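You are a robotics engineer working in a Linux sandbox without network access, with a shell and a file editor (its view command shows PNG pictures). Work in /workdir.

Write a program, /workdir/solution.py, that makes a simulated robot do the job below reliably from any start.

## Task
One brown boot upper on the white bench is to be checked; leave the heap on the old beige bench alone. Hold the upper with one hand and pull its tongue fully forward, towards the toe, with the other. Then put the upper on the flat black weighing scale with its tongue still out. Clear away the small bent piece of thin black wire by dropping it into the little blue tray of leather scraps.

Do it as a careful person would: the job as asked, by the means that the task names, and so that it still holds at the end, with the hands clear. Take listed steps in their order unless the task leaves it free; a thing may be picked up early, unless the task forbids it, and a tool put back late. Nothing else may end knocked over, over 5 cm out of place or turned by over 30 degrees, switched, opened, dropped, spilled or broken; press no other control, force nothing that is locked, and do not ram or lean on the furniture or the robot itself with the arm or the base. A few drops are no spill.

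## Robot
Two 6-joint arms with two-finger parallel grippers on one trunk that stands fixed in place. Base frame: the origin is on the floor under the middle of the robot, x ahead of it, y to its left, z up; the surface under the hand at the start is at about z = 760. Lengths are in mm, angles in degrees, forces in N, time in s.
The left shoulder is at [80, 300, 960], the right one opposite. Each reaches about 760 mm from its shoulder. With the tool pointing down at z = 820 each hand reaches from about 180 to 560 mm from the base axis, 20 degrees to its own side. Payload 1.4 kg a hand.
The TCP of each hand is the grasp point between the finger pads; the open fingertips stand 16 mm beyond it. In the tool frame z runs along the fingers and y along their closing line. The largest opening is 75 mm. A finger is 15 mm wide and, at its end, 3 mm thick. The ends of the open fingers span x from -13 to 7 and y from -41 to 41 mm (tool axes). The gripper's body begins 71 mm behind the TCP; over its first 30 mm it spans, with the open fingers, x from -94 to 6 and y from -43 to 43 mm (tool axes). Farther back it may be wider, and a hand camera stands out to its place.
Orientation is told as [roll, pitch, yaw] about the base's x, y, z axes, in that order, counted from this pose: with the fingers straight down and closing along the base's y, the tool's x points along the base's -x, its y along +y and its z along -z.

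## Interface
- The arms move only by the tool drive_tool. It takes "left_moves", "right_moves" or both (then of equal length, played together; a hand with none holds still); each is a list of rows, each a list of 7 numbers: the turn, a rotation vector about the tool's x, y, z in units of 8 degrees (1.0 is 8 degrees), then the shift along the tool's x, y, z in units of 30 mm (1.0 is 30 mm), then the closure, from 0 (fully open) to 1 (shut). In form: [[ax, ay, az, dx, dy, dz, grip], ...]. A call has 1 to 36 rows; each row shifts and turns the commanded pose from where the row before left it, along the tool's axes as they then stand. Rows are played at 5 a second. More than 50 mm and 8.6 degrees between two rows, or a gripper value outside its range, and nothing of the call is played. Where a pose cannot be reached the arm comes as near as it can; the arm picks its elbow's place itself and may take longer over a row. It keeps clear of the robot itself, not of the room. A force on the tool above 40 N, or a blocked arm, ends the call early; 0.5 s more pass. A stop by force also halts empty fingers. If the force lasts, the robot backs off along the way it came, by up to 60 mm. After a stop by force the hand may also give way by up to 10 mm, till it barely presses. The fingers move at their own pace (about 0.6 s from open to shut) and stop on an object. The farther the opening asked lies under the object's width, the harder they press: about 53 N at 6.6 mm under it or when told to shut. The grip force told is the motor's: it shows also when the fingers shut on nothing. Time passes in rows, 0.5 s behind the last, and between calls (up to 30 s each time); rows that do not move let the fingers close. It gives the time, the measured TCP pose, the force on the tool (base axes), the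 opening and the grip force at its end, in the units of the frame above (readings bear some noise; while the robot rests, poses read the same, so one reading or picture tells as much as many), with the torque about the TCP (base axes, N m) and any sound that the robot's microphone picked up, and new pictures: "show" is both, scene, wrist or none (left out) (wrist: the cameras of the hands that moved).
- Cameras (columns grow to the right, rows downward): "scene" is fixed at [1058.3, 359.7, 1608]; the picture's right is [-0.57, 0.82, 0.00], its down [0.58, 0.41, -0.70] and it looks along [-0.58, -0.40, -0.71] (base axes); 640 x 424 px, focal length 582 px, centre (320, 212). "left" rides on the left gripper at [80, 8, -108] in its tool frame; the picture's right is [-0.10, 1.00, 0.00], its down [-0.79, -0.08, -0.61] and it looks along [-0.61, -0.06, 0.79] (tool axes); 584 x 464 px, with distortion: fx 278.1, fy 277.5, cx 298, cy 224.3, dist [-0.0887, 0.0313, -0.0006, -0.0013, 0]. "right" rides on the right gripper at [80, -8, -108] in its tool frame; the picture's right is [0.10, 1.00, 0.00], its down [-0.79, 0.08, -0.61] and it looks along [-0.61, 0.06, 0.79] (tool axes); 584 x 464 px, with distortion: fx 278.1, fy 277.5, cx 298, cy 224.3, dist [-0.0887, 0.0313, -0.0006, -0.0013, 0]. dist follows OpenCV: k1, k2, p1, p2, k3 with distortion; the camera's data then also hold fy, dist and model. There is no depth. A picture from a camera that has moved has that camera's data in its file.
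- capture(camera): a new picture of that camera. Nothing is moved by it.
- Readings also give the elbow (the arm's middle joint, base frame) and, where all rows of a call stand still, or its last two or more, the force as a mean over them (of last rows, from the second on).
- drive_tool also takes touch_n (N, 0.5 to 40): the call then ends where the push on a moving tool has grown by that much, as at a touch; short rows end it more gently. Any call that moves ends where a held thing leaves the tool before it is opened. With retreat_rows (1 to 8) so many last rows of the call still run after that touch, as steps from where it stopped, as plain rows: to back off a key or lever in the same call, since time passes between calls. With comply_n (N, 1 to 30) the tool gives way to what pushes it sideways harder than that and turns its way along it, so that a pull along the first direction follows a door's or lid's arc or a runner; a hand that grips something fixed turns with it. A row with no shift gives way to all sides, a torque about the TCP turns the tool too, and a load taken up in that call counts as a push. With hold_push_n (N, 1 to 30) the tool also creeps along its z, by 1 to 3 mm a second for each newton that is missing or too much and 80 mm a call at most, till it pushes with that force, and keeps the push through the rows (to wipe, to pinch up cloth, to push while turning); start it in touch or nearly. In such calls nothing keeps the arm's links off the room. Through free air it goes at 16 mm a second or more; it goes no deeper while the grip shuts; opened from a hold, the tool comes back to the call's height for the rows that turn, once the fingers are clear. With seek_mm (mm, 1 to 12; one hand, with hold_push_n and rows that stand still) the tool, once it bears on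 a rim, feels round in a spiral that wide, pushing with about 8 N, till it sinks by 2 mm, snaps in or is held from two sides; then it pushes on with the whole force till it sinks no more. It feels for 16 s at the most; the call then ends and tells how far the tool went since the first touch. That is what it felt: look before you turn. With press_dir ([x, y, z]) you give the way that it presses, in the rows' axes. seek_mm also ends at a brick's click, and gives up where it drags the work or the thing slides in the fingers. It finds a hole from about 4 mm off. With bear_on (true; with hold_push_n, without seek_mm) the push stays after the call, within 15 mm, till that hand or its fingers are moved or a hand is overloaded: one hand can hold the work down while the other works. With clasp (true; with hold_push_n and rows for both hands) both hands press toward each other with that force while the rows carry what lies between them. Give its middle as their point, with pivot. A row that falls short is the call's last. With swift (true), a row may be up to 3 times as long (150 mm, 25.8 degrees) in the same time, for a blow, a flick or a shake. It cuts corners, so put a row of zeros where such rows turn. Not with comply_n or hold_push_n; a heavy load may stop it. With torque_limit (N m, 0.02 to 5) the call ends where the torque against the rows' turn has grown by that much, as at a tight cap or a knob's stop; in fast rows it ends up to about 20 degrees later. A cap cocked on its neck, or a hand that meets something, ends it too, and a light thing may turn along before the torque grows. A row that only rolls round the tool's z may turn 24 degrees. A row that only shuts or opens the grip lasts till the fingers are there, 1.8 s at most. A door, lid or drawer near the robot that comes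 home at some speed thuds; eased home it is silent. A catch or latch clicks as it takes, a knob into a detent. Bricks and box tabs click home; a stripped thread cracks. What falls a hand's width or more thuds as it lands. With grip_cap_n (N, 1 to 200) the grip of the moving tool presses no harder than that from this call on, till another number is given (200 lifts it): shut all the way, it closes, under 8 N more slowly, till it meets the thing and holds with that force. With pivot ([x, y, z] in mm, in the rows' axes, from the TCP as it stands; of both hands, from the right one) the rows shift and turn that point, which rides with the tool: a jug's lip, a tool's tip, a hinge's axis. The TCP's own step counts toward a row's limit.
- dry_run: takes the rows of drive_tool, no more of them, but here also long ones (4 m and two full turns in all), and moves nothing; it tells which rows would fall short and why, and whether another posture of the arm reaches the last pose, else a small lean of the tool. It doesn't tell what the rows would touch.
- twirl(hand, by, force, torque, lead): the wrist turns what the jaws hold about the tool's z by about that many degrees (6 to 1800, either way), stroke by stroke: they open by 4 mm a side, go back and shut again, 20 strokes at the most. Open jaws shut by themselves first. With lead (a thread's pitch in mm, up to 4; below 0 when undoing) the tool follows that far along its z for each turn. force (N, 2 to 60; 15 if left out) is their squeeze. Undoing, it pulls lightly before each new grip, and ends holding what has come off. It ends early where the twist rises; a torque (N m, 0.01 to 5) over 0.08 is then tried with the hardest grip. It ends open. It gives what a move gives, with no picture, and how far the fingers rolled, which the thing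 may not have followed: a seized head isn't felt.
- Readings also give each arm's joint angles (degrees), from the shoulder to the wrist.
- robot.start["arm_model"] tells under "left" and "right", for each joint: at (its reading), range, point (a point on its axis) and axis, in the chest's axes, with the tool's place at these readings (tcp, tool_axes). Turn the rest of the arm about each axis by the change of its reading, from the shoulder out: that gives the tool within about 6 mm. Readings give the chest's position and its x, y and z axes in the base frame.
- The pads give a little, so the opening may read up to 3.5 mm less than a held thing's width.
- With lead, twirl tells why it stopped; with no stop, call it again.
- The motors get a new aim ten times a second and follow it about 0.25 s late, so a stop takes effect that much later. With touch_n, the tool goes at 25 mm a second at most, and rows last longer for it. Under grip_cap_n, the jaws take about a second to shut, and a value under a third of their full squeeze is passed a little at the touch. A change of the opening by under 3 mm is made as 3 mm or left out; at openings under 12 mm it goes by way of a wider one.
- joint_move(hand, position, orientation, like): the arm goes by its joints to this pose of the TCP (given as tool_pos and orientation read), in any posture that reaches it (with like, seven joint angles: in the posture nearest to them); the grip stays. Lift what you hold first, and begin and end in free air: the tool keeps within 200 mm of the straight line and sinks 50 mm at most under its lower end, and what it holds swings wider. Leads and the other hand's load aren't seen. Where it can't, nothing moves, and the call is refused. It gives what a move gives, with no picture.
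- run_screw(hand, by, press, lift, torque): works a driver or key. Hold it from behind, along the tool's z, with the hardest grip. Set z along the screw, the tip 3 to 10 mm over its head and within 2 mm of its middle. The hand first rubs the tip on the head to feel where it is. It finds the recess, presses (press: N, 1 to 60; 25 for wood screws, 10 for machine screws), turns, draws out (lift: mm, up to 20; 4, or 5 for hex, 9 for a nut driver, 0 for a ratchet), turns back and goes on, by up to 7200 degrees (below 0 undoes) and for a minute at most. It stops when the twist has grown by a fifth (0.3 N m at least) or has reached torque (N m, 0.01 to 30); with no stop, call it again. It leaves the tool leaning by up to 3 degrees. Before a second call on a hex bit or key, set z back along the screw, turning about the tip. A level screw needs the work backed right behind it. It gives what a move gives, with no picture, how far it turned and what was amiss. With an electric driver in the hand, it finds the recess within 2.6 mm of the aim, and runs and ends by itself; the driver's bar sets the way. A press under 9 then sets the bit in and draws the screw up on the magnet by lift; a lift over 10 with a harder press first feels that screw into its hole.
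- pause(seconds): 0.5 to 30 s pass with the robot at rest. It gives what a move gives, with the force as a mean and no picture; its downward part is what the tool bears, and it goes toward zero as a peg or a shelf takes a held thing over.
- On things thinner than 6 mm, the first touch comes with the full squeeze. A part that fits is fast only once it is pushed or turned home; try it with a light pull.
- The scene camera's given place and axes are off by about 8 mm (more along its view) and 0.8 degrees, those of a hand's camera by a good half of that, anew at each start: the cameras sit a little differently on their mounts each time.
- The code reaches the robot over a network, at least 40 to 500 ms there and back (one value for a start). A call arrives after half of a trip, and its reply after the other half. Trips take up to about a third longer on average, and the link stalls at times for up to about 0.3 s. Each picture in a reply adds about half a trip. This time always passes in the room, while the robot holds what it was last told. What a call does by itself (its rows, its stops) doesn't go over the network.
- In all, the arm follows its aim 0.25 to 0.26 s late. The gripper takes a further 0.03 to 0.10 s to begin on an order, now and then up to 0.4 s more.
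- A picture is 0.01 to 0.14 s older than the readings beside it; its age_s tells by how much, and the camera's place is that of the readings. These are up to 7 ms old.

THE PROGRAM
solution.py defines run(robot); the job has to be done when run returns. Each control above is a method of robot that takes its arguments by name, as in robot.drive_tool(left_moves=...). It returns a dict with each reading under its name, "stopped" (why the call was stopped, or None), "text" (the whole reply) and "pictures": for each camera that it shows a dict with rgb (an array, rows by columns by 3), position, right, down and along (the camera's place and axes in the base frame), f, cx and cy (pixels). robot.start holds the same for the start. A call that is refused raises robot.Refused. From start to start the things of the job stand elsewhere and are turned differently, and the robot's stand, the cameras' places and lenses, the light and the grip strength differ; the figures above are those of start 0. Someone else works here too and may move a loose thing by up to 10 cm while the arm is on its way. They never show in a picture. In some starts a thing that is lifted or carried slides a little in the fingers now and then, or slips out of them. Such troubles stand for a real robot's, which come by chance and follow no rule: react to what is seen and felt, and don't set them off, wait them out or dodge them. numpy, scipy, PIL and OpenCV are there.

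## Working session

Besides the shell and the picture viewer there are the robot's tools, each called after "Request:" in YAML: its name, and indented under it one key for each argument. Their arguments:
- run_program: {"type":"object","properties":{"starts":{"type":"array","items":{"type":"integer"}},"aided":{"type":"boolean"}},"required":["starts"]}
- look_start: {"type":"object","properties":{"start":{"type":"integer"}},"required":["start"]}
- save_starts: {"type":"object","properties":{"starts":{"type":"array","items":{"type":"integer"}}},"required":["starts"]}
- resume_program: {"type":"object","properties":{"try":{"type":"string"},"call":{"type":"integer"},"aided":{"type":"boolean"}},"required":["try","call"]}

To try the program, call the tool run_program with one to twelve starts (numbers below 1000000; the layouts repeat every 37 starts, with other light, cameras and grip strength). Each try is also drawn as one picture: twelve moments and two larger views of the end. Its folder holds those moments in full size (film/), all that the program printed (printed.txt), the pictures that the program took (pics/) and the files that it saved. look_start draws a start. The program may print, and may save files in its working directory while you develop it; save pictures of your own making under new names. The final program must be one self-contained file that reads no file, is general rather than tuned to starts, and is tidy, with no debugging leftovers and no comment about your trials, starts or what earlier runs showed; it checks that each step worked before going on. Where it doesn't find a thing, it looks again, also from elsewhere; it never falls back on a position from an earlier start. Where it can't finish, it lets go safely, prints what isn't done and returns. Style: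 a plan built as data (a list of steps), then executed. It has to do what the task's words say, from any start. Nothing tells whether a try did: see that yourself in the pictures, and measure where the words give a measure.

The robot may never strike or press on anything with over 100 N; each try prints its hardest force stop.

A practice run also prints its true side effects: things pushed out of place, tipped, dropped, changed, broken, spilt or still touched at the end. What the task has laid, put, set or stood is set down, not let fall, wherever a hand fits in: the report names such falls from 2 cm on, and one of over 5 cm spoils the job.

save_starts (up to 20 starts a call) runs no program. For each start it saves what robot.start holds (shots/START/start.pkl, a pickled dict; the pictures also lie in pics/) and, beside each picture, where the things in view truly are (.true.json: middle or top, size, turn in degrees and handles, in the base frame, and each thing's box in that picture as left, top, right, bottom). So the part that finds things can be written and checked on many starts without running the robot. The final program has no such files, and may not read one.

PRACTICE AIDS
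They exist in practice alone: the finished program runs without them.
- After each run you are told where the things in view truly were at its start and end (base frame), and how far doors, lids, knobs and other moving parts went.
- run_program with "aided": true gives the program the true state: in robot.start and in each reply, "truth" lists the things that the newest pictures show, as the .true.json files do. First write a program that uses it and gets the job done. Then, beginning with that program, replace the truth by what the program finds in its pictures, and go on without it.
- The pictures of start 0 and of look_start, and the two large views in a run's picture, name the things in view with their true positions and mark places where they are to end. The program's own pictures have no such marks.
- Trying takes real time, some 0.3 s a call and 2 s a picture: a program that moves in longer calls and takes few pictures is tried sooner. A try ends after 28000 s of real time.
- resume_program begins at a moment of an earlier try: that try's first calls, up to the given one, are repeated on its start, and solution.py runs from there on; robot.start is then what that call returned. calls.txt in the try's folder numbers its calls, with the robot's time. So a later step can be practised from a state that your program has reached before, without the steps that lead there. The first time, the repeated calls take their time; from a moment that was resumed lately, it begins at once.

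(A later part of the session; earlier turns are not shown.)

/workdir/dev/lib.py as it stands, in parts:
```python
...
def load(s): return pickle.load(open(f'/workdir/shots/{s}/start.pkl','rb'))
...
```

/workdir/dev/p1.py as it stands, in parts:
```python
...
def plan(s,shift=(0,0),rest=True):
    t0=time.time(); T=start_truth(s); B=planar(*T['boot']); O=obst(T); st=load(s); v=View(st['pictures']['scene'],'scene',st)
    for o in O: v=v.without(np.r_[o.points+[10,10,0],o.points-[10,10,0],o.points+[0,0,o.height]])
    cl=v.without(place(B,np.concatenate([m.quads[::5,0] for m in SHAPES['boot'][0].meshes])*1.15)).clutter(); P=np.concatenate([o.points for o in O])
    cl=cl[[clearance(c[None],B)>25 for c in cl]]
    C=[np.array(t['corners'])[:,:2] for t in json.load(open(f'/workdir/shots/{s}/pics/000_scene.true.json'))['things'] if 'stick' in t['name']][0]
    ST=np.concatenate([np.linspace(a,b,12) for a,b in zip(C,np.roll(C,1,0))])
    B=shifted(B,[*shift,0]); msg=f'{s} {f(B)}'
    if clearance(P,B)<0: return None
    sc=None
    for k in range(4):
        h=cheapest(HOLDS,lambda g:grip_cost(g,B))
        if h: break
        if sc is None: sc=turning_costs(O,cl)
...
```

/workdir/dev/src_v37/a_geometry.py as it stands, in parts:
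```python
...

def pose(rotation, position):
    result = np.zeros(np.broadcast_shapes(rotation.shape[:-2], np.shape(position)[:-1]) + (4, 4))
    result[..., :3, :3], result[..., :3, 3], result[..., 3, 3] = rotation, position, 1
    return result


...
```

Request:
run_program:
  starts: [282,290,291,304,296,297,303,311,315,317,320,322]
  aided: false

```text
start 282: the program ran to its end; ended at 234 s after 144 calls; force stops 0; side effects: none; picture: runs/038_start282/film.png
truly, at the start (base frame, mm): boot upper middle [662.0, -72.0, 827.0], turned -4.0 degrees; boot tongue middle [664.0, -74.0, 869.0], turned to -0.0 degrees (shut 0.0, open 75.0); kitchen scale pan top [577.0, 210.0, 778.0], turned -90.0 degrees; bent wire tie middle [665.0, -252.0, 774.0], turned 129.0 degrees; scrap tray middle [833.0, -226.0, 777.0], turned 117.0 degrees; strip of arrow stickers middle [363.0, -245.0, 764.0], its own corners [[348.0, -156.0, 760.0], [332.0, -330.0, 760.0], [375.0, -334.0, 771.0], [391.0, -160.0, 771.0]], 89% lying open; kitchen scale tare button middle [473.0, 155.0, 779.0], slid to -0.0 (shut 0.0, open 2.0); kitchen scale middle [559.0, 210.0, 769.0], turned -90.0 degrees; long white string middle [469.0, -386.0, 761.0]; zero key middle [660.0, 333.0, 816.0], slid to -0.0 (shut 0.0, open 6.0); count key middle [660.0, 365.0, 816.0], slid to -0.0 (shut 0.0, open 6.0)
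truly, at the end (base frame, mm): boot upper middle [585.0, 209.0, 845.0], turned -20.0 degrees; boot tongue middle [656.0, 182.0, 889.0], turned to 75.0 degrees (shut 0.0, open 75.0); kitchen scale pan top [577.0, 210.0, 778.0], turned -90.0 degrees; bent wire tie middle [844.0, -232.0, 777.0], turned 179.0 degrees; scrap tray middle [833.0, -226.0, 777.0], turned 117.0 degrees; strip of arrow stickers middle [363.0, -245.0, 764.0], its own corners [[348.0, -156.0, 760.0], [332.0, -330.0, 760.0], [375.0, -334.0, 771.0], [391.0, -160.0, 771.0]], 89% lying open; long white string middle [469.0, -386.0, 761.0]; kitchen scale tare button middle [473.0, 155.0, 779.0], slid to -0.0 (shut 0.0, open 2.0); kitchen scale middle [559.0, 210.0, 769.0], turned -90.0 degrees; mobile phone middle [444.0, -591.0, 765.0], turned -88.0 degrees; zero key middle [660.0, 333.0, 816.0], slid to -0.0 (shut 0.0, open 6.0); count key middle [660.0, 365.0, 816.0], slid to -0.0 (shut 0.0, open 6.0)
truly, parts that move: boot tongue turns from 0 (shut) to 75 (open) degrees: -0 at the start, -0 to 75 on the way, 75 at the end; kitchen scale tare button slides from 0 (shut) to 2 (open) mm: -0 at the start, -0 to -0 on the way, -0 at the end; zero key slides from 0 (shut) to 6 (open) mm: -0 at the start, -0 to -0 on the way, -0 at the end; count key slides from 0 (shut) to 6 (open) mm: -0 at the start, -0 to -0 on the way, -0 at the end
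All steps are done and checked.

start 290: the program ran to its end; ended at 304 s after 164 calls; force stops 0; side effects: none; picture: runs/038_start290/film.png
truly, at the start (base frame, mm): boot upper middle [504.0, 20.0, 827.0], turned 168.0 degrees; boot tongue middle [502.0, 22.0, 869.0], turned to -0.0 degrees (shut 0.0, open 75.0); kitchen scale pan top [592.0, 210.0, 778.0], turned -90.0 degrees; bent wire tie middle [494.0, -162.0, 774.0], turned 21.0 degrees; scrap tray middle [828.0, -282.0, 777.0], turned -98.0 degrees; strip of arrow stickers middle [313.0, -245.0, 764.0], its own corners [[298.0, -156.0, 760.0], [282.0, -330.0, 760.0], [325.0, -334.0, 771.0], [341.0, -160.0, 771.0]], 89% lying open; kitchen scale tare button middle [488.0, 155.0, 779.0], slid to -0.0 (shut 0.0, open 2.0); long white string middle [419.0, -386.0, 761.0]; kitchen scale middle [574.0, 210.0, 769.0], turned -90.0 degrees
truly, at the end (base frame, mm): boot upper middle [600.0, 208.0, 845.0], turned -20.0 degrees; boot tongue middle [671.0, 181.0, 889.0], turned to 75.0 degrees (shut 0.0, open 75.0); kitchen scale pan top [592.0, 210.0, 778.0], turned -90.0 degrees; bent wire tie middle [858.0, -272.0, 776.0], turned 52.0 degrees; scrap tray middle [828.0, -282.0, 777.0], turned -98.0 degrees; strip of arrow stickers middle [313.0, -245.0, 764.0], its own corners [[298.0, -156.0, 760.0], [282.0, -330.0, 760.0], [325.0, -334.0, 771.0], [341.0, -160.0, 771.0]], 89% lying open; long white string middle [419.0, -386.0, 761.0]; kitchen scale tare button middle [488.0, 155.0, 779.0], slid to -0.0 (shut 0.0, open 2.0); mobile phone middle [394.0, -591.0, 765.0], turned -88.0 degrees; zero key middle [610.0, 333.0, 816.0], slid to -0.0 (shut 0.0, open 6.0); count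 key middle [610.0, 365.0, 816.0], slid to -0.0 (shut 0.0, open 6.0); kitchen scale middle [574.0, 210.0, 769.0], turned -90.0 degrees
truly, parts that move: boot tongue turns from 0 (shut) to 75 (open) degrees: -0 at the start, -0 to 75 on the way, 75 at the end; kitchen scale tare button slides from 0 (shut) to 2 (open) mm: -0 at the start, -0 to -0 on the way, -0 at the end; zero key slides from 0 (shut) to 6 (open) mm: -0 at the start, -0 to -0 on the way, -0 at the end; count key slides from 0 (shut) to 6 (open) mm: -0 at the start, -0 to -0 on the way, -0 at the end
All steps are done and checked.

start 291: the program ran to its end; ended at 671 s after 382 calls; force stops 0; side effects: none; picture: runs/038_start291/film.png
truly, at the start (base frame, mm): boot upper middle [481.0, -34.0, 827.0], turned 177.0 degrees; boot tongue middle [479.0, -33.0, 869.0], turned to -0.0 degrees (shut 0.0, open 75.0); kitchen scale pan top [513.0, 210.0, 778.0], turned -90.0 degrees; bent wire tie middle [528.0, -200.0, 774.0], turned -175.0 degrees; scrap tray middle [720.0, -246.0, 777.0], turned -13.0 degrees; strip of arrow stickers middle [213.0, -245.0, 764.0], its own corners [[198.0, -156.0, 760.0], [182.0, -330.0, 760.0], [225.0, -334.0, 771.0], [241.0, -160.0, 771.0]], 89% lying open; zero key middle [510.0, 333.0, 816.0], slid to -0.0 (shut 0.0, open 6.0); count key middle [510.0, 365.0, 816.0], slid to -0.0 (shut 0.0, open 6.0); kitchen scale tare button middle [409.0, 155.0, 779.0], slid to -0.0 (shut 0.0, open 2.0); kitchen scale middle [495.0, 210.0, 769.0], turned -90.0 degrees; long white string middle [319.0, -386.0, 761.0]
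truly, at the end (base frame, mm): boot upper middle [522.0, 208.0, 845.0], turned -19.0 degrees; boot tongue middle [594.0, 182.0, 889.0], turned to 75.0 degrees (shut 0.0, open 75.0); kitchen scale pan top [513.0, 210.0, 778.0], turned -90.0 degrees; bent wire tie middle [725.0, -221.0, 766.0], turned 34.0 degrees; scrap tray middle [720.0, -246.0, 777.0], turned -13.0 degrees; long white string middle [313.0, -383.0, 761.0]; strip of arrow stickers middle [213.0, -245.0, 764.0], its own corners [[198.0, -156.0, 760.0], [182.0, -330.0, 760.0], [225.0, -334.0, 771.0], [241.0, -160.0, 771.0]], 89% lying open; zero key middle [510.0, 333.0, 816.0], slid to -0.0 (shut 0.0, open 6.0); count key middle [510.0, 365.0, 816.0], slid to -0.0 (shut 0.0, open 6.0); mobile phone middle [294.0, -590.0, 765.0], turned -88.0 degrees; kitchen scale middle [495.0, 210.0, 769.0], turned -90.0 degrees; white string scrap middle [641.0, -389.0, 762.0]
truly, parts that move: boot tongue turns from 0 (shut) to 75 (open) degrees: -0 at the start, -0 to 75 on the way, 75 at the end; zero key slides from 0 (shut) to 6 (open) mm: -0 at the start, -0 to -0 on the way, -0 at the end; count key slides from 0 (shut) to 6 (open) mm: -0 at the start, -0 to -0 on the way, -0 at the end; kitchen scale tare button slides from 0 (shut) to 2 (open) mm: -0 at the start, -0 to -0 on the way, -0 at the end
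Setback in 'bring the upper within the left hand's reach': a move was stopped (stopped in row 2 (right hand): the held thing left the tool; the commanded pose is now the measured one).
Setback in 'pick up the wire': the right hand missed the wire.
Setback in 'pick up the wire': the right hand missed the wire.
Setback in 'pick up the wire': the right hand missed the wire.
Setback in 'pick up the wire': the right hand missed the wire.
Setback in 'pick up the wire': the right hand missed the wire.
Setback in 'drop the wire into the tray': a move was stopped (stopped in row 6 (right hand): the held thing left the tool; the commanded pose is now the measured one).
Setback in 'pick up the wire': a move was stopped (stopped in row 1 (right hand): the held thing left the tool; the commanded pose is now the measured one).
All steps are done and checked.

start 304: the program ran to its end; ended at 257 s after 148 calls; force stops 0; side effects: none; picture: runs/038_start304/film.png
truly, at the start (base frame, mm): boot upper middle [568.0, -128.0, 827.0], turned 71.0 degrees; boot tongue middle [570.0, -126.0, 869.0], turned to -0.0 degrees (shut 0.0, open 75.0); kitchen scale pan top [536.0, 160.0, 778.0], turned -90.0 degrees; bent wire tie middle [409.0, -240.0, 774.0], turned 171.0 degrees; scrap tray middle [803.0, -272.0, 777.0], turned 76.0 degrees; strip of arrow stickers middle [263.0, -295.0, 764.0], its own corners [[248.0, -206.0, 760.0], [232.0, -380.0, 760.0], [275.0, -384.0, 771.0], [291.0, -210.0, 771.0]], 89% lying open; count key middle [560.0, 315.0, 816.0], slid to -0.0 (shut 0.0, open 6.0); zero key middle [560.0, 283.0, 816.0], slid to -0.0 (shut 0.0, open 6.0); kitchen scale tare button middle [432.0, 105.0, 779.0], slid to -0.0 (shut 0.0,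 open 2.0); kitchen scale middle [518.0, 160.0, 769.0], turned -90.0 degrees; long white string middle [369.0, -436.0, 761.0]
truly, at the end (base frame, mm): boot upper middle [548.0, 159.0, 845.0], turned -20.0 degrees; boot tongue middle [619.0, 132.0, 889.0], turned to 75.0 degrees (shut 0.0, open 75.0); kitchen scale pan top [536.0, 160.0, 778.0], turned -90.0 degrees; bent wire tie middle [823.0, -283.0, 777.0], turned 147.0 degrees; scrap tray middle [803.0, -272.0, 777.0], turned 76.0 degrees; strip of arrow stickers middle [263.0, -295.0, 764.0], its own corners [[248.0, -206.0, 760.0], [232.0, -380.0, 760.0], [275.0, -384.0, 771.0], [291.0, -210.0, 771.0]], 89% lying open; long white string middle [369.0, -436.0, 761.0]; count key middle [560.0, 315.0, 816.0], slid to -0.0 (shut 0.0, open 6.0); zero key middle [560.0, 283.0, 816.0], slid to -0.0 (shut 0.0, open 6.0); kitchen scale tare button middle [432.0, 105.0, 779.0], slid to -0.0 (shut 0.0, open 2.0); kitchen scale middle [518.0, 160.0, 769.0], turned -90.0 degrees; mobile phone middle [344.0, -640.0, 765.0], turned -88.0 degrees
truly, parts that move: boot tongue turns from 0 (shut) to 75 (open) degrees: -0 at the start, -0 to 75 on the way, 75 at the end; count key slides from 0 (shut) to 6 (open) mm: -0 at the start, -0 to -0 on the way, -0 at the end; zero key slides from 0 (shut) to 6 (open) mm: -0 at the start, -0 to -0 on the way, -0 at the end; kitchen scale tare button slides from 0 (shut) to 2 (open) mm: -0 at the start, -0 to -0 on the way, -0 at the end
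All steps are done and checked.

start 296: the program ran to its end; ended at 243 s after 142 calls; force stops 0; side effects: none; picture: runs/038_start296/film.png
truly, at the start (base frame, mm): boot upper middle [667.0, -35.0, 827.0], turned 11.0 degrees; boot tongue middle [670.0, -36.0, 869.0], turned to -0.0 degrees (shut 0.0, open 75.0); kitchen scale pan top [490.0, 210.0, 778.0], turned -90.0 degrees; bent wire tie middle [483.0, -210.0, 774.0], turned -95.0 degrees; scrap tray middle [757.0, -260.0, 777.0], turned 109.0 degrees; strip of arrow stickers middle [263.0, -245.0, 764.0], its own corners [[248.0, -156.0, 760.0], [232.0, -330.0, 760.0], [275.0, -334.0, 771.0], [291.0, -160.0, 771.0]], 89% lying open; kitchen scale tare button middle [386.0, 155.0, 779.0], slid to -0.0 (shut 0.0, open 2.0); kitchen scale middle [472.0, 210.0, 769.0], turned -90.0 degrees; zero key middle [560.0, 333.0, 816.0], slid to -0.0 (shut 0.0, open 6.0); count key middle [560.0, 365.0, 816.0], slid to -0.0 (shut 0.0, open 6.0); long white string middle [369.0, -386.0, 761.0]
truly, at the end (base frame, mm): boot upper middle [499.0, 203.0, 845.0], turned -19.0 degrees; boot tongue middle [571.0, 176.0, 889.0], turned to 75.0 degrees (shut 0.0, open 75.0); scrap tray middle [757.0, -260.0, 777.0], turned 109.0 degrees; strip of arrow stickers middle [263.0, -245.0, 764.0], its own corners [[248.0, -156.0, 760.0], [232.0, -330.0, 760.0], [275.0, -334.0, 771.0], [291.0, -160.0, 771.0]], 89% lying open; long white string middle [369.0, -386.0, 761.0]; kitchen scale middle [472.0, 210.0, 769.0], turned -90.0 degrees; count key middle [560.0, 365.0, 816.0], slid to -0.0 (shut 0.0, open 6.0); mobile phone middle [344.0, -590.0, 765.0], turned -88.0 degrees
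truly, parts that move: boot tongue turns from 0 (shut) to 75 (open) degrees: -0 at the start, -0 to 75 on the way, 75 at the end; kitchen scale tare button slides from 0 (shut) to 2 (open) mm: -0 at the start, -0 to -0 on the way, -0 at the end; zero key slides from 0 (shut) to 6 (open) mm: -0 at the start, -0 to -0 on the way, -0 at the end; count key slides from 0 (shut) to 6 (open) mm: -0 at the start, -0 to -0 on the way, -0 at the end
All steps are done and checked.

start 297: the program ran to its end; ended at 276 s after 166 calls; force stops 0; side effects: none; picture: runs/038_start297/film.png
truly, at the start (base frame, mm): boot upper middle [498.0, 23.0, 827.0], turned -171.0 degrees; boot tongue middle [495.0, 24.0, 869.0], turned to -0.0 degrees (shut 0.0, open 75.0); kitchen scale pan top [575.0, 260.0, 778.0], turned -90.0 degrees; bent wire tie middle [592.0, -285.0, 774.0], turned -116.0 degrees; scrap tray middle [806.0, -143.0, 777.0], turned -48.0 degrees; long white string middle [369.0, -336.0, 761.0]; kitchen scale tare button middle [471.0, 205.0, 779.0], slid to -0.0 (shut 0.0, open 2.0); zero key middle [560.0, 383.0, 816.0], slid to -0.0 (shut 0.0, open 6.0); kitchen scale middle [557.0, 260.0, 769.0], turned -90.0 degrees; count key middle [560.0, 415.0, 816.0], slid to -0.0 (shut 0.0, open 6.0); strip of arrow stickers middle [263.0, -195.0, 764.0], its own corners [[248.0, -106.0, 760.0], [232.0, -280.0, 760.0], [275.0, -284.0, 771.0], [291.0, -109.0, 771.0]], 89% lying open; mobile phone middle [344.0, -540.0, 765.0], turned -88.0 degrees; white string scrap middle [691.0, -339.0, 762.0]; boot upper middle [425.0, -725.0, 803.0], turned -58.0 degrees; boot upper middle [359.0, -727.0, 915.0], turned -50.0 degrees; leather offcut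 middle [781.0, -168.0, 765.0], turned -48.0 degrees
truly, at the end (base frame, mm): boot upper middle [578.0, 256.0, 845.0], turned -19.0 degrees; boot tongue middle [649.0, 229.0, 889.0], turned to 75.0 degrees (shut 0.0, open 75.0); kitchen scale pan top [575.0, 260.0, 778.0], turned -90.0 degrees; bent wire tie middle [826.0, -154.0, 776.0], turned 162.0 degrees; scrap tray middle [806.0, -143.0, 777.0], turned -48.0 degrees; long white string middle [362.0, -335.0, 761.0]; strip of arrow stickers middle [256.0, -211.0, 764.0], its own corners [[233.0, -124.0, 760.0], [232.0, -299.0, 760.0], [276.0, -299.0, 771.0], [276.0, -124.0, 771.0]], 84% lying open; mobile phone middle [344.0, -540.0, 765.0], turned -88.0 degrees; kitchen scale tare button middle [471.0, 205.0, 779.0], slid to -0.0 (shut 0.0, open 2.0); zero key middle [560.0, 383.0, 816.0], slid to -0.0 (shut 0.0, open 6.0); count key middle [560.0, 415.0, 816.0], slid to -0.0 (shut 0.0, open 6.0); kitchen scale middle [557.0, 260.0, 769.0], turned -90.0 degrees; boot upper middle [359.0, -727.0, 915.0], turned -50.0 degrees; boot tongue middle [379.0, -741.0, 941.0], turned to -0.0 degrees (shut -50.0, open 20.0)
truly, parts that move: boot tongue turns from 0 (shut) to 75 (open) degrees: -0 at the start, -0 to 75 on the way, 75 at the end; kitchen scale tare button slides from 0 (shut) to 2 (open) mm: -0 at the start, -0 to -0 on the way, -0 at the end; zero key slides from 0 (shut) to 6 (open) mm: -0 at the start, -0 to -0 on the way, -0 at the end; count key slides from 0 (shut) to 6 (open) mm: -0 at the start, -0 to -0 on the way, -0 at the end; boot tongue turns from 0 (shut) to 75 (open) degrees: -0 at the start, -0 to -0 on the way, -0 at the end; boot tongue turns from -50 (shut) to 20 (open) degrees: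 -0 at the start, -0 to -0 on the way, -0 at the end; boot tongue turns from 0 (shut) to 75 (open) degrees: 1.4 at the start, 1.4 to 1.4 on the way, 1.4 at the end; boot tongue turns from 0 (shut) to 75 (open) degrees: 0.6 at the start, 0.6 to 0.6 on the way, 0.6 at the end
All steps are done and checked.

start 303: the program ran to its end; ended at 215 s after 124 calls; force stops 0; side effects: none; picture: runs/038_start303/film.png
truly, at the start (base frame, mm): boot upper middle [664.0, 33.0, 827.0], turned 3.0 degrees; boot tongue middle [667.0, 32.0, 869.0], turned to -0.0 degrees (shut 0.0, open 75.0); kitchen scale pan top [547.0, 210.0, 778.0], turned -90.0 degrees; bent wire tie middle [602.0, -127.0, 774.0], turned -121.0 degrees; scrap tray middle [800.0, -252.0, 777.0], turned -128.0 degrees; strip of arrow stickers middle [213.0, -245.0, 764.0], its own corners [[198.0, -156.0, 760.0], [182.0, -330.0, 760.0], [225.0, -334.0, 771.0], [241.0, -160.0, 771.0]], 89% lying open; kitchen scale tare button middle [443.0, 155.0, 779.0], slid to -0.0 (shut 0.0, open 2.0); long white string middle [319.0, -386.0, 761.0]; kitchen scale middle [529.0, 210.0, 769.0], turned -90.0 degrees; zero key middle [510.0, 333.0, 816.0], slid to -0.0 (shut 0.0, open 6.0); count key middle [510.0, 365.0, 816.0], slid to -0.0 (shut 0.0, open 6.0)
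truly, at the end (base frame, mm): boot upper middle [562.0, 208.0, 845.0], turned -19.0 degrees; boot tongue middle [634.0, 182.0, 889.0], turned to 75.0 degrees (shut 0.0, open 75.0); kitchen scale pan top [547.0, 210.0, 778.0], turned -90.0 degrees; bent wire tie middle [818.0, -270.0, 777.0], turned -174.0 degrees; scrap tray middle [800.0, -252.0, 777.0], turned -128.0 degrees; long white string middle [319.0, -386.0, 761.0]; strip of arrow stickers middle [213.0, -245.0, 764.0], its own corners [[198.0, -156.0, 760.0], [182.0, -330.0, 760.0], [225.0, -334.0, 771.0], [241.0, -160.0, 771.0]], 89% lying open; kitchen scale tare button middle [443.0, 155.0, 779.0], slid to -0.0 (shut 0.0, open 2.0); mobile phone middle [294.0, -590.0, 765.0], turned -88.0 degrees; kitchen scale middle [529.0, 210.0, 769.0], turned -90.0 degrees
truly, parts that move: boot tongue turns from 0 (shut) to 75 (open) degrees: -0 at the start, -0 to 75 on the way, 75 at the end; kitchen scale tare button slides from 0 (shut) to 2 (open) mm: -0 at the start, -0 to -0 on the way, -0 at the end; zero key slides from 0 (shut) to 6 (open) mm: -0 at the start, -0 to -0 on the way, -0 at the end; count key slides from 0 (shut) to 6 (open) mm: -0 at the start, -0 to -0 on the way, -0 at the end
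All steps are done and checked.

start 311: the program ran to its end; ended at 248 s after 124 calls; force stops 0; side effects: none; picture: runs/038_start311/film.png
truly, at the start (base frame, mm): boot upper middle [582.0, 103.0, 827.0], turned 7.0 degrees; boot tongue middle [585.0, 102.0, 869.0], turned to -0.0 degrees (shut 0.0, open 75.0); kitchen scale pan top [468.0, 319.0, 778.0], turned -90.0 degrees; bent wire tie middle [466.0, -38.0, 774.0], turned -58.0 degrees; scrap tray middle [597.0, -63.0, 777.0], turned -2.0 degrees; long white string middle [419.0, -336.0, 761.0]; strip of arrow stickers middle [313.0, -195.0, 764.0], its own corners [[298.0, -106.0, 760.0], [282.0, -280.0, 760.0], [325.0, -284.0, 771.0], [341.0, -109.0, 771.0]], 89% lying open; kitchen scale tare button middle [364.0, 264.0, 779.0], slid to -0.0 (shut 0.0, open 2.0); mobile phone middle [394.0, -540.0, 765.0], turned -88.0 degrees; kitchen scale middle [450.0, 319.0, 769.0], turned -90.0 degrees; leather offcut middle [597.0, -98.0, 765.0], turned -3.0 degrees; leather offcut middle [605.0, -75.0, 765.0], turned -1.0 degrees; leather offcut middle [598.0, -51.0, 765.0], turned -12.0 degrees; leather offcut middle [607.0, -27.0, 765.0], turned 5.0 degrees; white string scrap middle [741.0, -339.0, 762.0]; zero key middle [610.0, 383.0, 816.0], slid to -0.0 (shut 0.0, open 6.0)
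truly, at the end (base frame, mm): boot upper middle [471.0, 321.0, 845.0], turned -21.0 degrees; boot tongue middle [542.0, 292.0, 889.0], turned to 74.9 degrees (shut 0.0, open 75.0); bent wire tie middle [611.0, -55.0, 777.0], turned -6.0 degrees; scrap tray middle [597.0, -63.0, 777.0], turned -2.0 degrees; long white string middle [419.0, -336.0, 761.0]; strip of arrow stickers middle [313.0, -195.0, 764.0], its own corners [[298.0, -106.0, 760.0], [282.0, -280.0, 760.0], [325.0, -284.0, 771.0], [341.0, -109.0, 771.0]], 89% lying open; kitchen scale middle [450.0, 319.0, 769.0], turned -90.0 degrees; mobile phone middle [394.0, -540.0, 765.0], turned -88.0 degrees; zero key middle [610.0, 383.0, 816.0], slid to -0.0 (shut 0.0, open 6.0); count key middle [610.0, 415.0, 816.0], slid to -0.0 (shut 0.0, open 6.0); boot upper middle [409.0, -727.0, 915.0], turned -50.0 degrees; boot tongue middle [429.0, -741.0, 941.0], turned to -0.0 degrees (shut -50.0, open 20.0)
truly, parts that move: boot tongue turns from 0 (shut) to 75 (open) degrees: -0 at the start, -0 to 75 on the way, 74.9 at the end; kitchen scale tare button slides from 0 (shut) to 2 (open) mm: -0 at the start, -0 to -0 on the way, -0 at the end; zero key slides from 0 (shut) to 6 (open) mm: -0 at the start, -0 to -0 on the way, -0 at the end; count key slides from 0 (shut) to 6 (open) mm: -0 at the start, -0 to -0 on the way, -0 at the end; boot tongue turns from 0 (shut) to 75 (open) degrees: -0 at the start, -0 to -0 on the way, -0 at the end; boot tongue turns from -50 (shut) to 20 (open) degrees: -0 at the start, -0 to -0 on the way, -0 at the end; boot tongue turns from 0 (shut) to 75 (open) degrees: 75 at the start, 75 to 75 on the way, 75 at the end; boot tongue turns from 0 (shut) to 75 (open) degrees: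 75 at the start, 75 to 75 on the way, 75 at the end
All steps are done and checked.

start 315: the program ran to its end; ended at 210 s after 127 calls; force stops 0; side effects: none; picture: runs/038_start315/film.png
truly, at the start (base frame, mm): boot upper middle [499.0, 21.0, 827.0], turned -8.0 degrees; boot tongue middle [501.0, 19.0, 869.0], turned to -0.0 degrees (shut 0.0, open 75.0); kitchen scale pan top [551.0, 260.0, 778.0], turned -90.0 degrees; bent wire tie middle [501.0, -169.0, 774.0], turned -165.0 degrees; scrap tray middle [646.0, -179.0, 777.0], turned -119.0 degrees; strip of arrow stickers middle [313.0, -195.0, 764.0], its own corners [[298.0, -106.0, 760.0], [282.0, -280.0, 760.0], [325.0, -284.0, 771.0], [341.0, -109.0, 771.0]], 89% lying open; kitchen scale tare button middle [447.0, 205.0, 779.0], slid to -0.0 (shut 0.0, open 2.0); long white string middle [419.0, -336.0, 761.0]; kitchen scale middle [533.0, 260.0, 769.0], turned -90.0 degrees
truly, at the end (base frame, mm): boot upper middle [553.0, 262.0, 845.0], turned -20.0 degrees; boot tongue middle [624.0, 234.0, 889.0], turned to 75.0 degrees (shut 0.0, open 75.0); kitchen scale pan top [551.0, 260.0, 778.0], turned -90.0 degrees; bent wire tie middle [666.0, -167.0, 777.0], turned 163.0 degrees; scrap tray middle [646.0, -179.0, 777.0], turned -119.0 degrees; long white string middle [419.0, -336.0, 761.0]; strip of arrow stickers middle [313.0, -195.0, 764.0], its own corners [[298.0, -106.0, 760.0], [282.0, -280.0, 760.0], [325.0, -284.0, 771.0], [341.0, -109.0, 771.0]], 89% lying open; kitchen scale tare button middle [447.0, 205.0, 779.0], slid to -0.0 (shut 0.0, open 2.0); mobile phone middle [394.0, -540.0, 765.0], turned -88.0 degrees; kitchen scale middle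 [533.0, 260.0, 769.0], turned -90.0 degrees; zero key middle [610.0, 383.0, 816.0], slid to -0.0 (shut 0.0, open 6.0); count key middle [610.0, 415.0, 816.0], slid to -0.0 (shut 0.0, open 6.0); boot upper middle [409.0, -727.0, 915.0], turned -50.0 degrees; boot tongue middle [429.0, -741.0, 941.0], turned to -0.0 degrees (shut -50.0, open 20.0)
truly, parts that move: boot tongue turns from 0 (shut) to 75 (open) degrees: -0 at the start, -0 to 75 on the way, 75 at the end; kitchen scale tare button slides from 0 (shut) to 2 (open) mm: -0 at the start, -0 to -0 on the way, -0 at the end; zero key slides from 0 (shut) to 6 (open) mm: -0 at the start, -0 to -0 on the way, -0 at the end; count key slides from 0 (shut) to 6 (open) mm: -0 at the start, -0 to -0 on the way, -0 at the end; boot tongue turns from 0 (shut) to 75 (open) degrees: 75 at the start, 75 to 75 on the way, 75 at the end; boot tongue turns from -50 (shut) to 20 (open) degrees: -0 at the start, -0 to -0 on the way, -0 at the end
All steps are done and checked.

start 317: the program ran to its end; ended at 308 s after 162 calls; force stops 0; side effects: none; picture: runs/038_start317/film.png
truly, at the start (base frame, mm): boot upper middle [610.0, 13.0, 827.0], turned 176.0 degrees; boot tongue middle [608.0, 14.0, 869.0], turned to -0.0 degrees (shut 0.0, open 75.0); kitchen scale pan top [624.0, 210.0, 778.0], turned -90.0 degrees; bent wire tie middle [560.0, -182.0, 774.0], turned -151.0 degrees; scrap tray middle [758.0, -154.0, 777.0], turned 47.0 degrees; strip of arrow stickers middle [363.0, -245.0, 764.0], its own corners [[348.0, -156.0, 760.0], [332.0, -330.0, 760.0], [375.0, -334.0, 771.0], [391.0, -160.0, 771.0]], 89% lying open; kitchen scale tare button middle [520.0, 155.0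, 779.0], slid to -0.0 (shut 0.0, open 2.0); kitchen scale middle [606.0, 210.0, 769.0], turned -90.0 degrees; zero key middle [660.0, 333.0, 816.0], slid to -0.0 (shut 0.0, open 6.0); count key middle [660.0, 365.0, 816.0], slid to -0.0 (shut 0.0, open 6.0); long white string middle [469.0, -386.0, 761.0]
truly, at the end (base frame, mm): boot upper middle [631.0, 210.0, 845.0], turned -20.0 degrees; boot tongue middle [702.0, 183.0, 889.0], turned to 75.0 degrees (shut 0.0, open 75.0); kitchen scale pan top [624.0, 210.0, 778.0], turned -90.0 degrees; bent wire tie middle [779.0, -170.0, 777.0], turned -172.0 degrees; scrap tray middle [758.0, -154.0, 777.0], turned 47.0 degrees; strip of arrow stickers middle [365.0, -263.0, 764.0], its own corners [[358.0, -173.0, 760.0], [327.0, -345.0, 760.0], [369.0, -353.0, 771.0], [401.0, -181.0, 771.0]], 89% lying open; long white string middle [469.0, -386.0, 761.0]; kitchen scale tare button middle [520.0, 155.0, 779.0], slid to -0.0 (shut 0.0, open 2.0); mobile phone middle [444.0, -591.0, 765.0], turned -88.0 degrees; kitchen scale middle [606.0, 210.0, 769.0], turned -90.0 degrees; zero key middle [660.0, 333.0, 816.0], slid to -0.0 (shut 0.0, open 6.0); count key middle [660.0, 365.0, 816.0], slid to -0.0 (shut 0.0, open 6.0)
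truly, parts that move: boot tongue turns from 0 (shut) to 75 (open) degrees: -0 at the start, -0 to 75 on the way, 75 at the end; kitchen scale tare button slides from 0 (shut) to 2 (open) mm: -0 at the start, -0 to -0 on the way, -0 at the end; zero key slides from 0 (shut) to 6 (open) mm: -0 at the start, -0 to -0 on the way, -0 at the end; count key slides from 0 (shut) to 6 (open) mm: -0 at the start, -0 to -0 on the way, -0 at the end
All steps are done and checked.

start 320: the program ran to its end; ended at 327 s after 198 calls; force stops 0; side effects: none; picture: runs/038_start320/film.png
truly, at the start (base frame, mm): boot upper middle [493.0, -25.0, 827.0], turned 168.0 degrees; boot tongue middle [491.0, -23.0, 869.0], turned to -0.0 degrees (shut 0.0, open 75.0); kitchen scale pan top [548.0, 210.0, 778.0], turned -90.0 degrees; bent wire tie middle [507.0, -198.0, 774.0], turned 23.0 degrees; scrap tray middle [795.0, -244.0, 777.0], turned -142.0 degrees; strip of arrow stickers middle [213.0, -245.0, 764.0], its own corners [[198.0, -156.0, 760.0], [182.0, -330.0, 760.0], [225.0, -334.0, 771.0], [241.0, -159.0, 771.0]], 89% lying open; zero key middle [510.0, 333.0, 816.0], slid to -0.0 (shut 0.0, open 6.0); count key middle [510.0, 365.0, 816.0], slid to -0.0 (shut 0.0, open 6.0); kitchen scale tare button middle [444.0, 155.0, 779.0], slid to -0.0 (shut 0.0, open 2.0); kitchen scale middle [530.0, 210.0, 769.0], turned -90.0 degrees; long white string middle [319.0, -386.0, 761.0]
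truly, at the end (base frame, mm): boot upper middle [554.0, 210.0, 845.0], turned -21.0 degrees; boot tongue middle [625.0, 182.0, 889.0], turned to 75.0 degrees (shut 0.0, open 75.0); kitchen scale pan top [548.0, 210.0, 778.0], turned -90.0 degrees; bent wire tie middle [801.0, -246.0, 777.0], turned 31.0 degrees; scrap tray middle [795.0, -244.0, 777.0], turned -142.0 degrees; long white string middle [319.0, -386.0, 761.0]; strip of arrow stickers middle [213.0, -245.0, 764.0], its own corners [[198.0, -156.0, 760.0], [182.0, -330.0, 760.0], [225.0, -334.0, 771.0], [241.0, -159.0, 771.0]], 89% lying open; count key middle [510.0, 365.0, 816.0], slid to -0.0 (shut 0.0, open 6.0); kitchen scale tare button middle [444.0, 155.0, 779.0], slid to -0.0 (shut 0.0, open 2.0); mobile phone middle [294.0, -590.0, 765.0], turned -88.0 degrees; kitchen scale middle [530.0, 210.0, 769.0], turned -90.0 degrees; boot upper middle [309.0, -777.0, 915.0], turned -50.0 degrees; white string scrap middle [641.0, -389.0, 762.0]
truly, parts that move: boot tongue turns from 0 (shut) to 75 (open) degrees: -0 at the start, -0 to 75 on the way, 75 at the end; zero key slides from 0 (shut) to 6 (open) mm: -0 at the start, -0 to -0 on the way, -0 at the end; count key slides from 0 (shut) to 6 (open) mm: -0 at the start, -0 to -0 on the way, -0 at the end; kitchen scale tare button slides from 0 (shut) to 2 (open) mm: -0 at the start, -0 to -0 on the way, -0 at the end
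All steps are done and checked.

start 322: the program ran to its end; ended at 215 s after 121 calls; force stops 0; side effects: none; picture: runs/038_start322/film.png
truly, at the start (base frame, mm): boot upper middle [459.0, 10.0, 827.0], turned -10.0 degrees; boot tongue middle [461.0, 8.0, 869.0], turned to -0.0 degrees (shut 0.0, open 75.0); kitchen scale pan top [534.0, 210.0, 778.0], turned -90.0 degrees; bent wire tie middle [400.0, -216.0, 774.0], turned 125.0 degrees; scrap tray middle [709.0, -209.0, 777.0], turned 172.0 degrees; strip of arrow stickers middle [313.0, -245.0, 764.0], its own corners [[298.0, -156.0, 760.0], [282.0, -330.0, 760.0], [325.0, -334.0, 771.0], [341.0, -160.0, 771.0]], 89% lying open; kitchen scale tare button middle [430.0, 155.0, 779.0], slid to -0.0 (shut 0.0, open 2.0); kitchen scale middle [516.0, 210.0, 769.0], turned -90.0 degrees; long white string middle [419.0, -386.0, 761.0]
truly, at the end (base frame, mm): boot upper middle [542.0, 213.0, 845.0], turned -16.0 degrees; boot tongue middle [615.0, 190.0, 889.0], turned to 75.0 degrees (shut 0.0, open 75.0); kitchen scale pan top [534.0, 210.0, 778.0], turned -90.0 degrees; bent wire tie middle [728.0, -210.0, 777.0], turned -160.0 degrees; scrap tray middle [709.0, -209.0, 777.0], turned 172.0 degrees; strip of arrow stickers middle [313.0, -245.0, 764.0], its own corners [[298.0, -156.0, 760.0], [282.0, -330.0, 760.0], [325.0, -334.0, 771.0], [341.0, -160.0, 771.0]], 89% lying open; long white string middle [419.0, -386.0, 761.0]; kitchen scale tare button middle [430.0, 155.0, 779.0], slid to -0.0 (shut 0.0, open 2.0); kitchen scale middle [516.0, 210.0, 769.0], turned -90.0 degrees; mobile phone middle [394.0, -591.0, 765.0], turned -88.0 degrees; zero key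 middle [610.0, 333.0, 816.0], slid to -0.0 (shut 0.0, open 6.0); count key middle [610.0, 365.0, 816.0], slid to -0.0 (shut 0.0, open 6.0)
truly, parts that move: boot tongue turns from 0 (shut) to 75 (open) degrees: -0 at the start, -0 to 75 on the way, 75 at the end; kitchen scale tare button slides from 0 (shut) to 2 (open) mm: -0 at the start, -0 to -0 on the way, -0 at the end; zero key slides from 0 (shut) to 6 (open) mm: -0 at the start, -0 to -0 on the way, -0 at the end; count key slides from 0 (shut) to 6 (open) mm: -0 at the start, -0 to -0 on the way, -0 at the end
All steps are done and checked.
```

```bash
cd /workdir; md5sum solution.py; wc -l solution.py; ls runs/038_start296 runs/038_start296/film; ls runs/038_start296/pics | tail -30; cat runs/038_start296/printed.txt
```

```text
fb3c905b7300cedc78a9adea9288dd67  solution.py
1701 solution.py
runs/038_start296:
calls.txt
film
film.png
pics
printed.txt
solution.py

runs/038_start296/film:
00_0s.png
01_15s.png
02_42s.png
03_52s.png
04_68s.png
05_88s.png
06_127s.png
07_142s.png
08_157s.png
09_180s.png
10_226s.png
11_243s.png
107_scene.json
107_scene.png
109_scene.json
109_scene.png
113_scene.json
113_scene.png
118_scene.json
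118_scene.png
119_scene.json
119_scene.png
123_right.json
123_right.png
126_right.json
126_right.png
128_right.json
128_right.png
135_right.json
135_right.png
143_scene.json
143_scene.png
146_right.json
146_right.png
148_right.json
148_right.png
150_right.json
150_right.png
160_scene.json
160_scene.png
161_right.json
161_right.png
All steps are done and checked.
```

View /workdir/runs/038_start296/film.png

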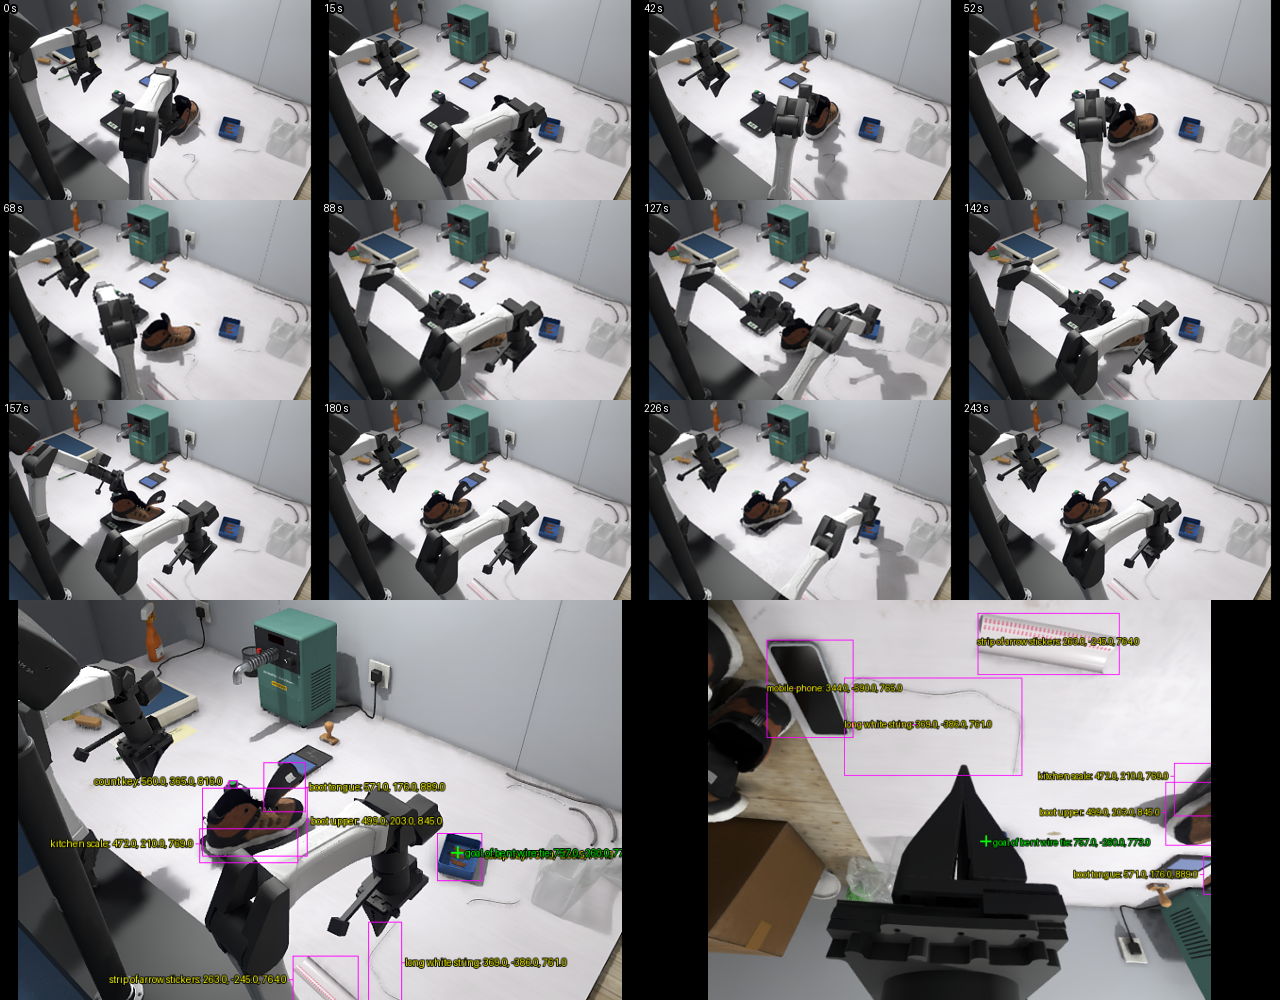

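```bash
cd /workdir; cat > /tmp/crop296.py <<'E'
import cv2, numpy as np, glob, json
d='runs/038_start296/'
def tray_crop(p, scale=8, pad=14):
    im=cv2.imread(p)
    hsv=cv2.cvtColor(im,cv2.COLOR_BGR2HSV)
    return im
tiles=[]
for p in ['film/00_0s.png','film/09_180s.png','film/11_243s.png']:
    im=cv2.imread(d+p); print(p,im.shape)
    h,w=im.shape[:2]
    cx,cy=int(w*(460-18)/604),int(h*(857-600)/400)
    c=im[cy-35:cy+35,cx-35:cx+35]
    c=cv2.resize(c,None,fx=6,fy=6,interpolation=cv2.INTER_CUBIC)
    c=np.clip(255*(c/255.)**0.7,0,255).astype(np.uint8)
    cv2.putText(c,p,(5,20),0,0.6,(0,0,255),2)
    tiles.append(c)
row1=np.hstack(tiles)
tiles=[]
tr=np.array([757,-260,770.])
for p in ['pics/000_scene','pics/143_scene','pics/160_scene']:
    im=cv2.imread(d+p+'.png'); j=json.load(open(d+p+'.json'))
    v=tr-np.array(j['position'])
    u=j['cx']+j['f']*v@np.array(j['right'])/(v@np.array(j['along'])); w=j['cy']+j['f']*v@np.array(j['down'])/(v@np.array(j['along']))
    cx,cy=int(u),int(w); print(p,cx,cy)
    im=cv2.copyMakeBorder(im,40,40,40,40,cv2.BORDER_CONSTANT); cx+=40; cy+=40
    c=im[cy-35:cy+35,cx-35:cx+35]
    c=cv2.resize(c,None,fx=6,fy=6,interpolation=cv2.INTER_CUBIC)
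    c=np.clip(255*(c/255.)**0.7,0,255).astype(np.uint8)
    cv2.putText(c,p,(5,20),0,0.6,(0,0,255),2)
    tiles.append(c)
cv2.imwrite('/tmp/tray296.png',np.vstack([row1,np.hstack(tiles)]))
ims=[cv2.imread(d+'pics/%s.png'%n) for n in ['128_right','135_right','146_right','148_right','150_right','161_right']]
cv2.imwrite('/tmp/wrist296.png',np.vstack([np.hstack(ims[:3]),np.hstack(ims[3:])]))
E
python3 /tmp/crop296.py; tail -45 runs/038_start296/calls.txt | cut -c1-200
```

```text
film/00_0s.png (400, 640, 3)
film/09_180s.png (400, 640, 3)
film/11_243s.png (400, 640, 3)
pics/000_scene 465 268
pics/143_scene 465 268
pics/160_scene 465 268
98 171.3 s drive_tool
99 171.4 s capture
100 173.7 s drive_tool
101 176.8 s drive_tool
102 179.1 s drive_tool
103 179.9 s drive_tool
104 180.1 s capture
105 181.1 s capture
106 185.2 s drive_tool
107 186.1 s drive_tool
108 187.5 s drive_tool
109 187.7 s capture
110 191.2 s drive_tool
111 191.3 s capture
112 194.2 s drive_tool
113 194.3 s capture
114 196.9 s drive_tool
115 197.7 s drive_tool
116 200.0 s drive_tool
117 202.3 s drive_tool
118 204.6 s drive_tool
119 204.8 s capture
120 208.0 s drive_tool
121 208.9 s drive_tool
122 209.8 s drive_tool
123 210.7 s drive_tool
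124 212.4 s drive_tool
125 214.5 s drive_tool
126 214.6 s capture
127 219.4 s drive_tool
128 220.5 s drive_tool
129 220.7 s capture
130 222.4 s drive_tool
131 222.6 s capture
132 224.6 s drive_tool
133 224.8 s capture
134 226.4 s drive_tool
135 227.9 s drive_tool
136 230.2 s drive_tool
137 231.6 s drive_tool
138 234.3 s drive_tool
139 238.2 s drive_tool
140 239.1 s drive_tool
141 239.2 s capture
142 242.8 s capture
```

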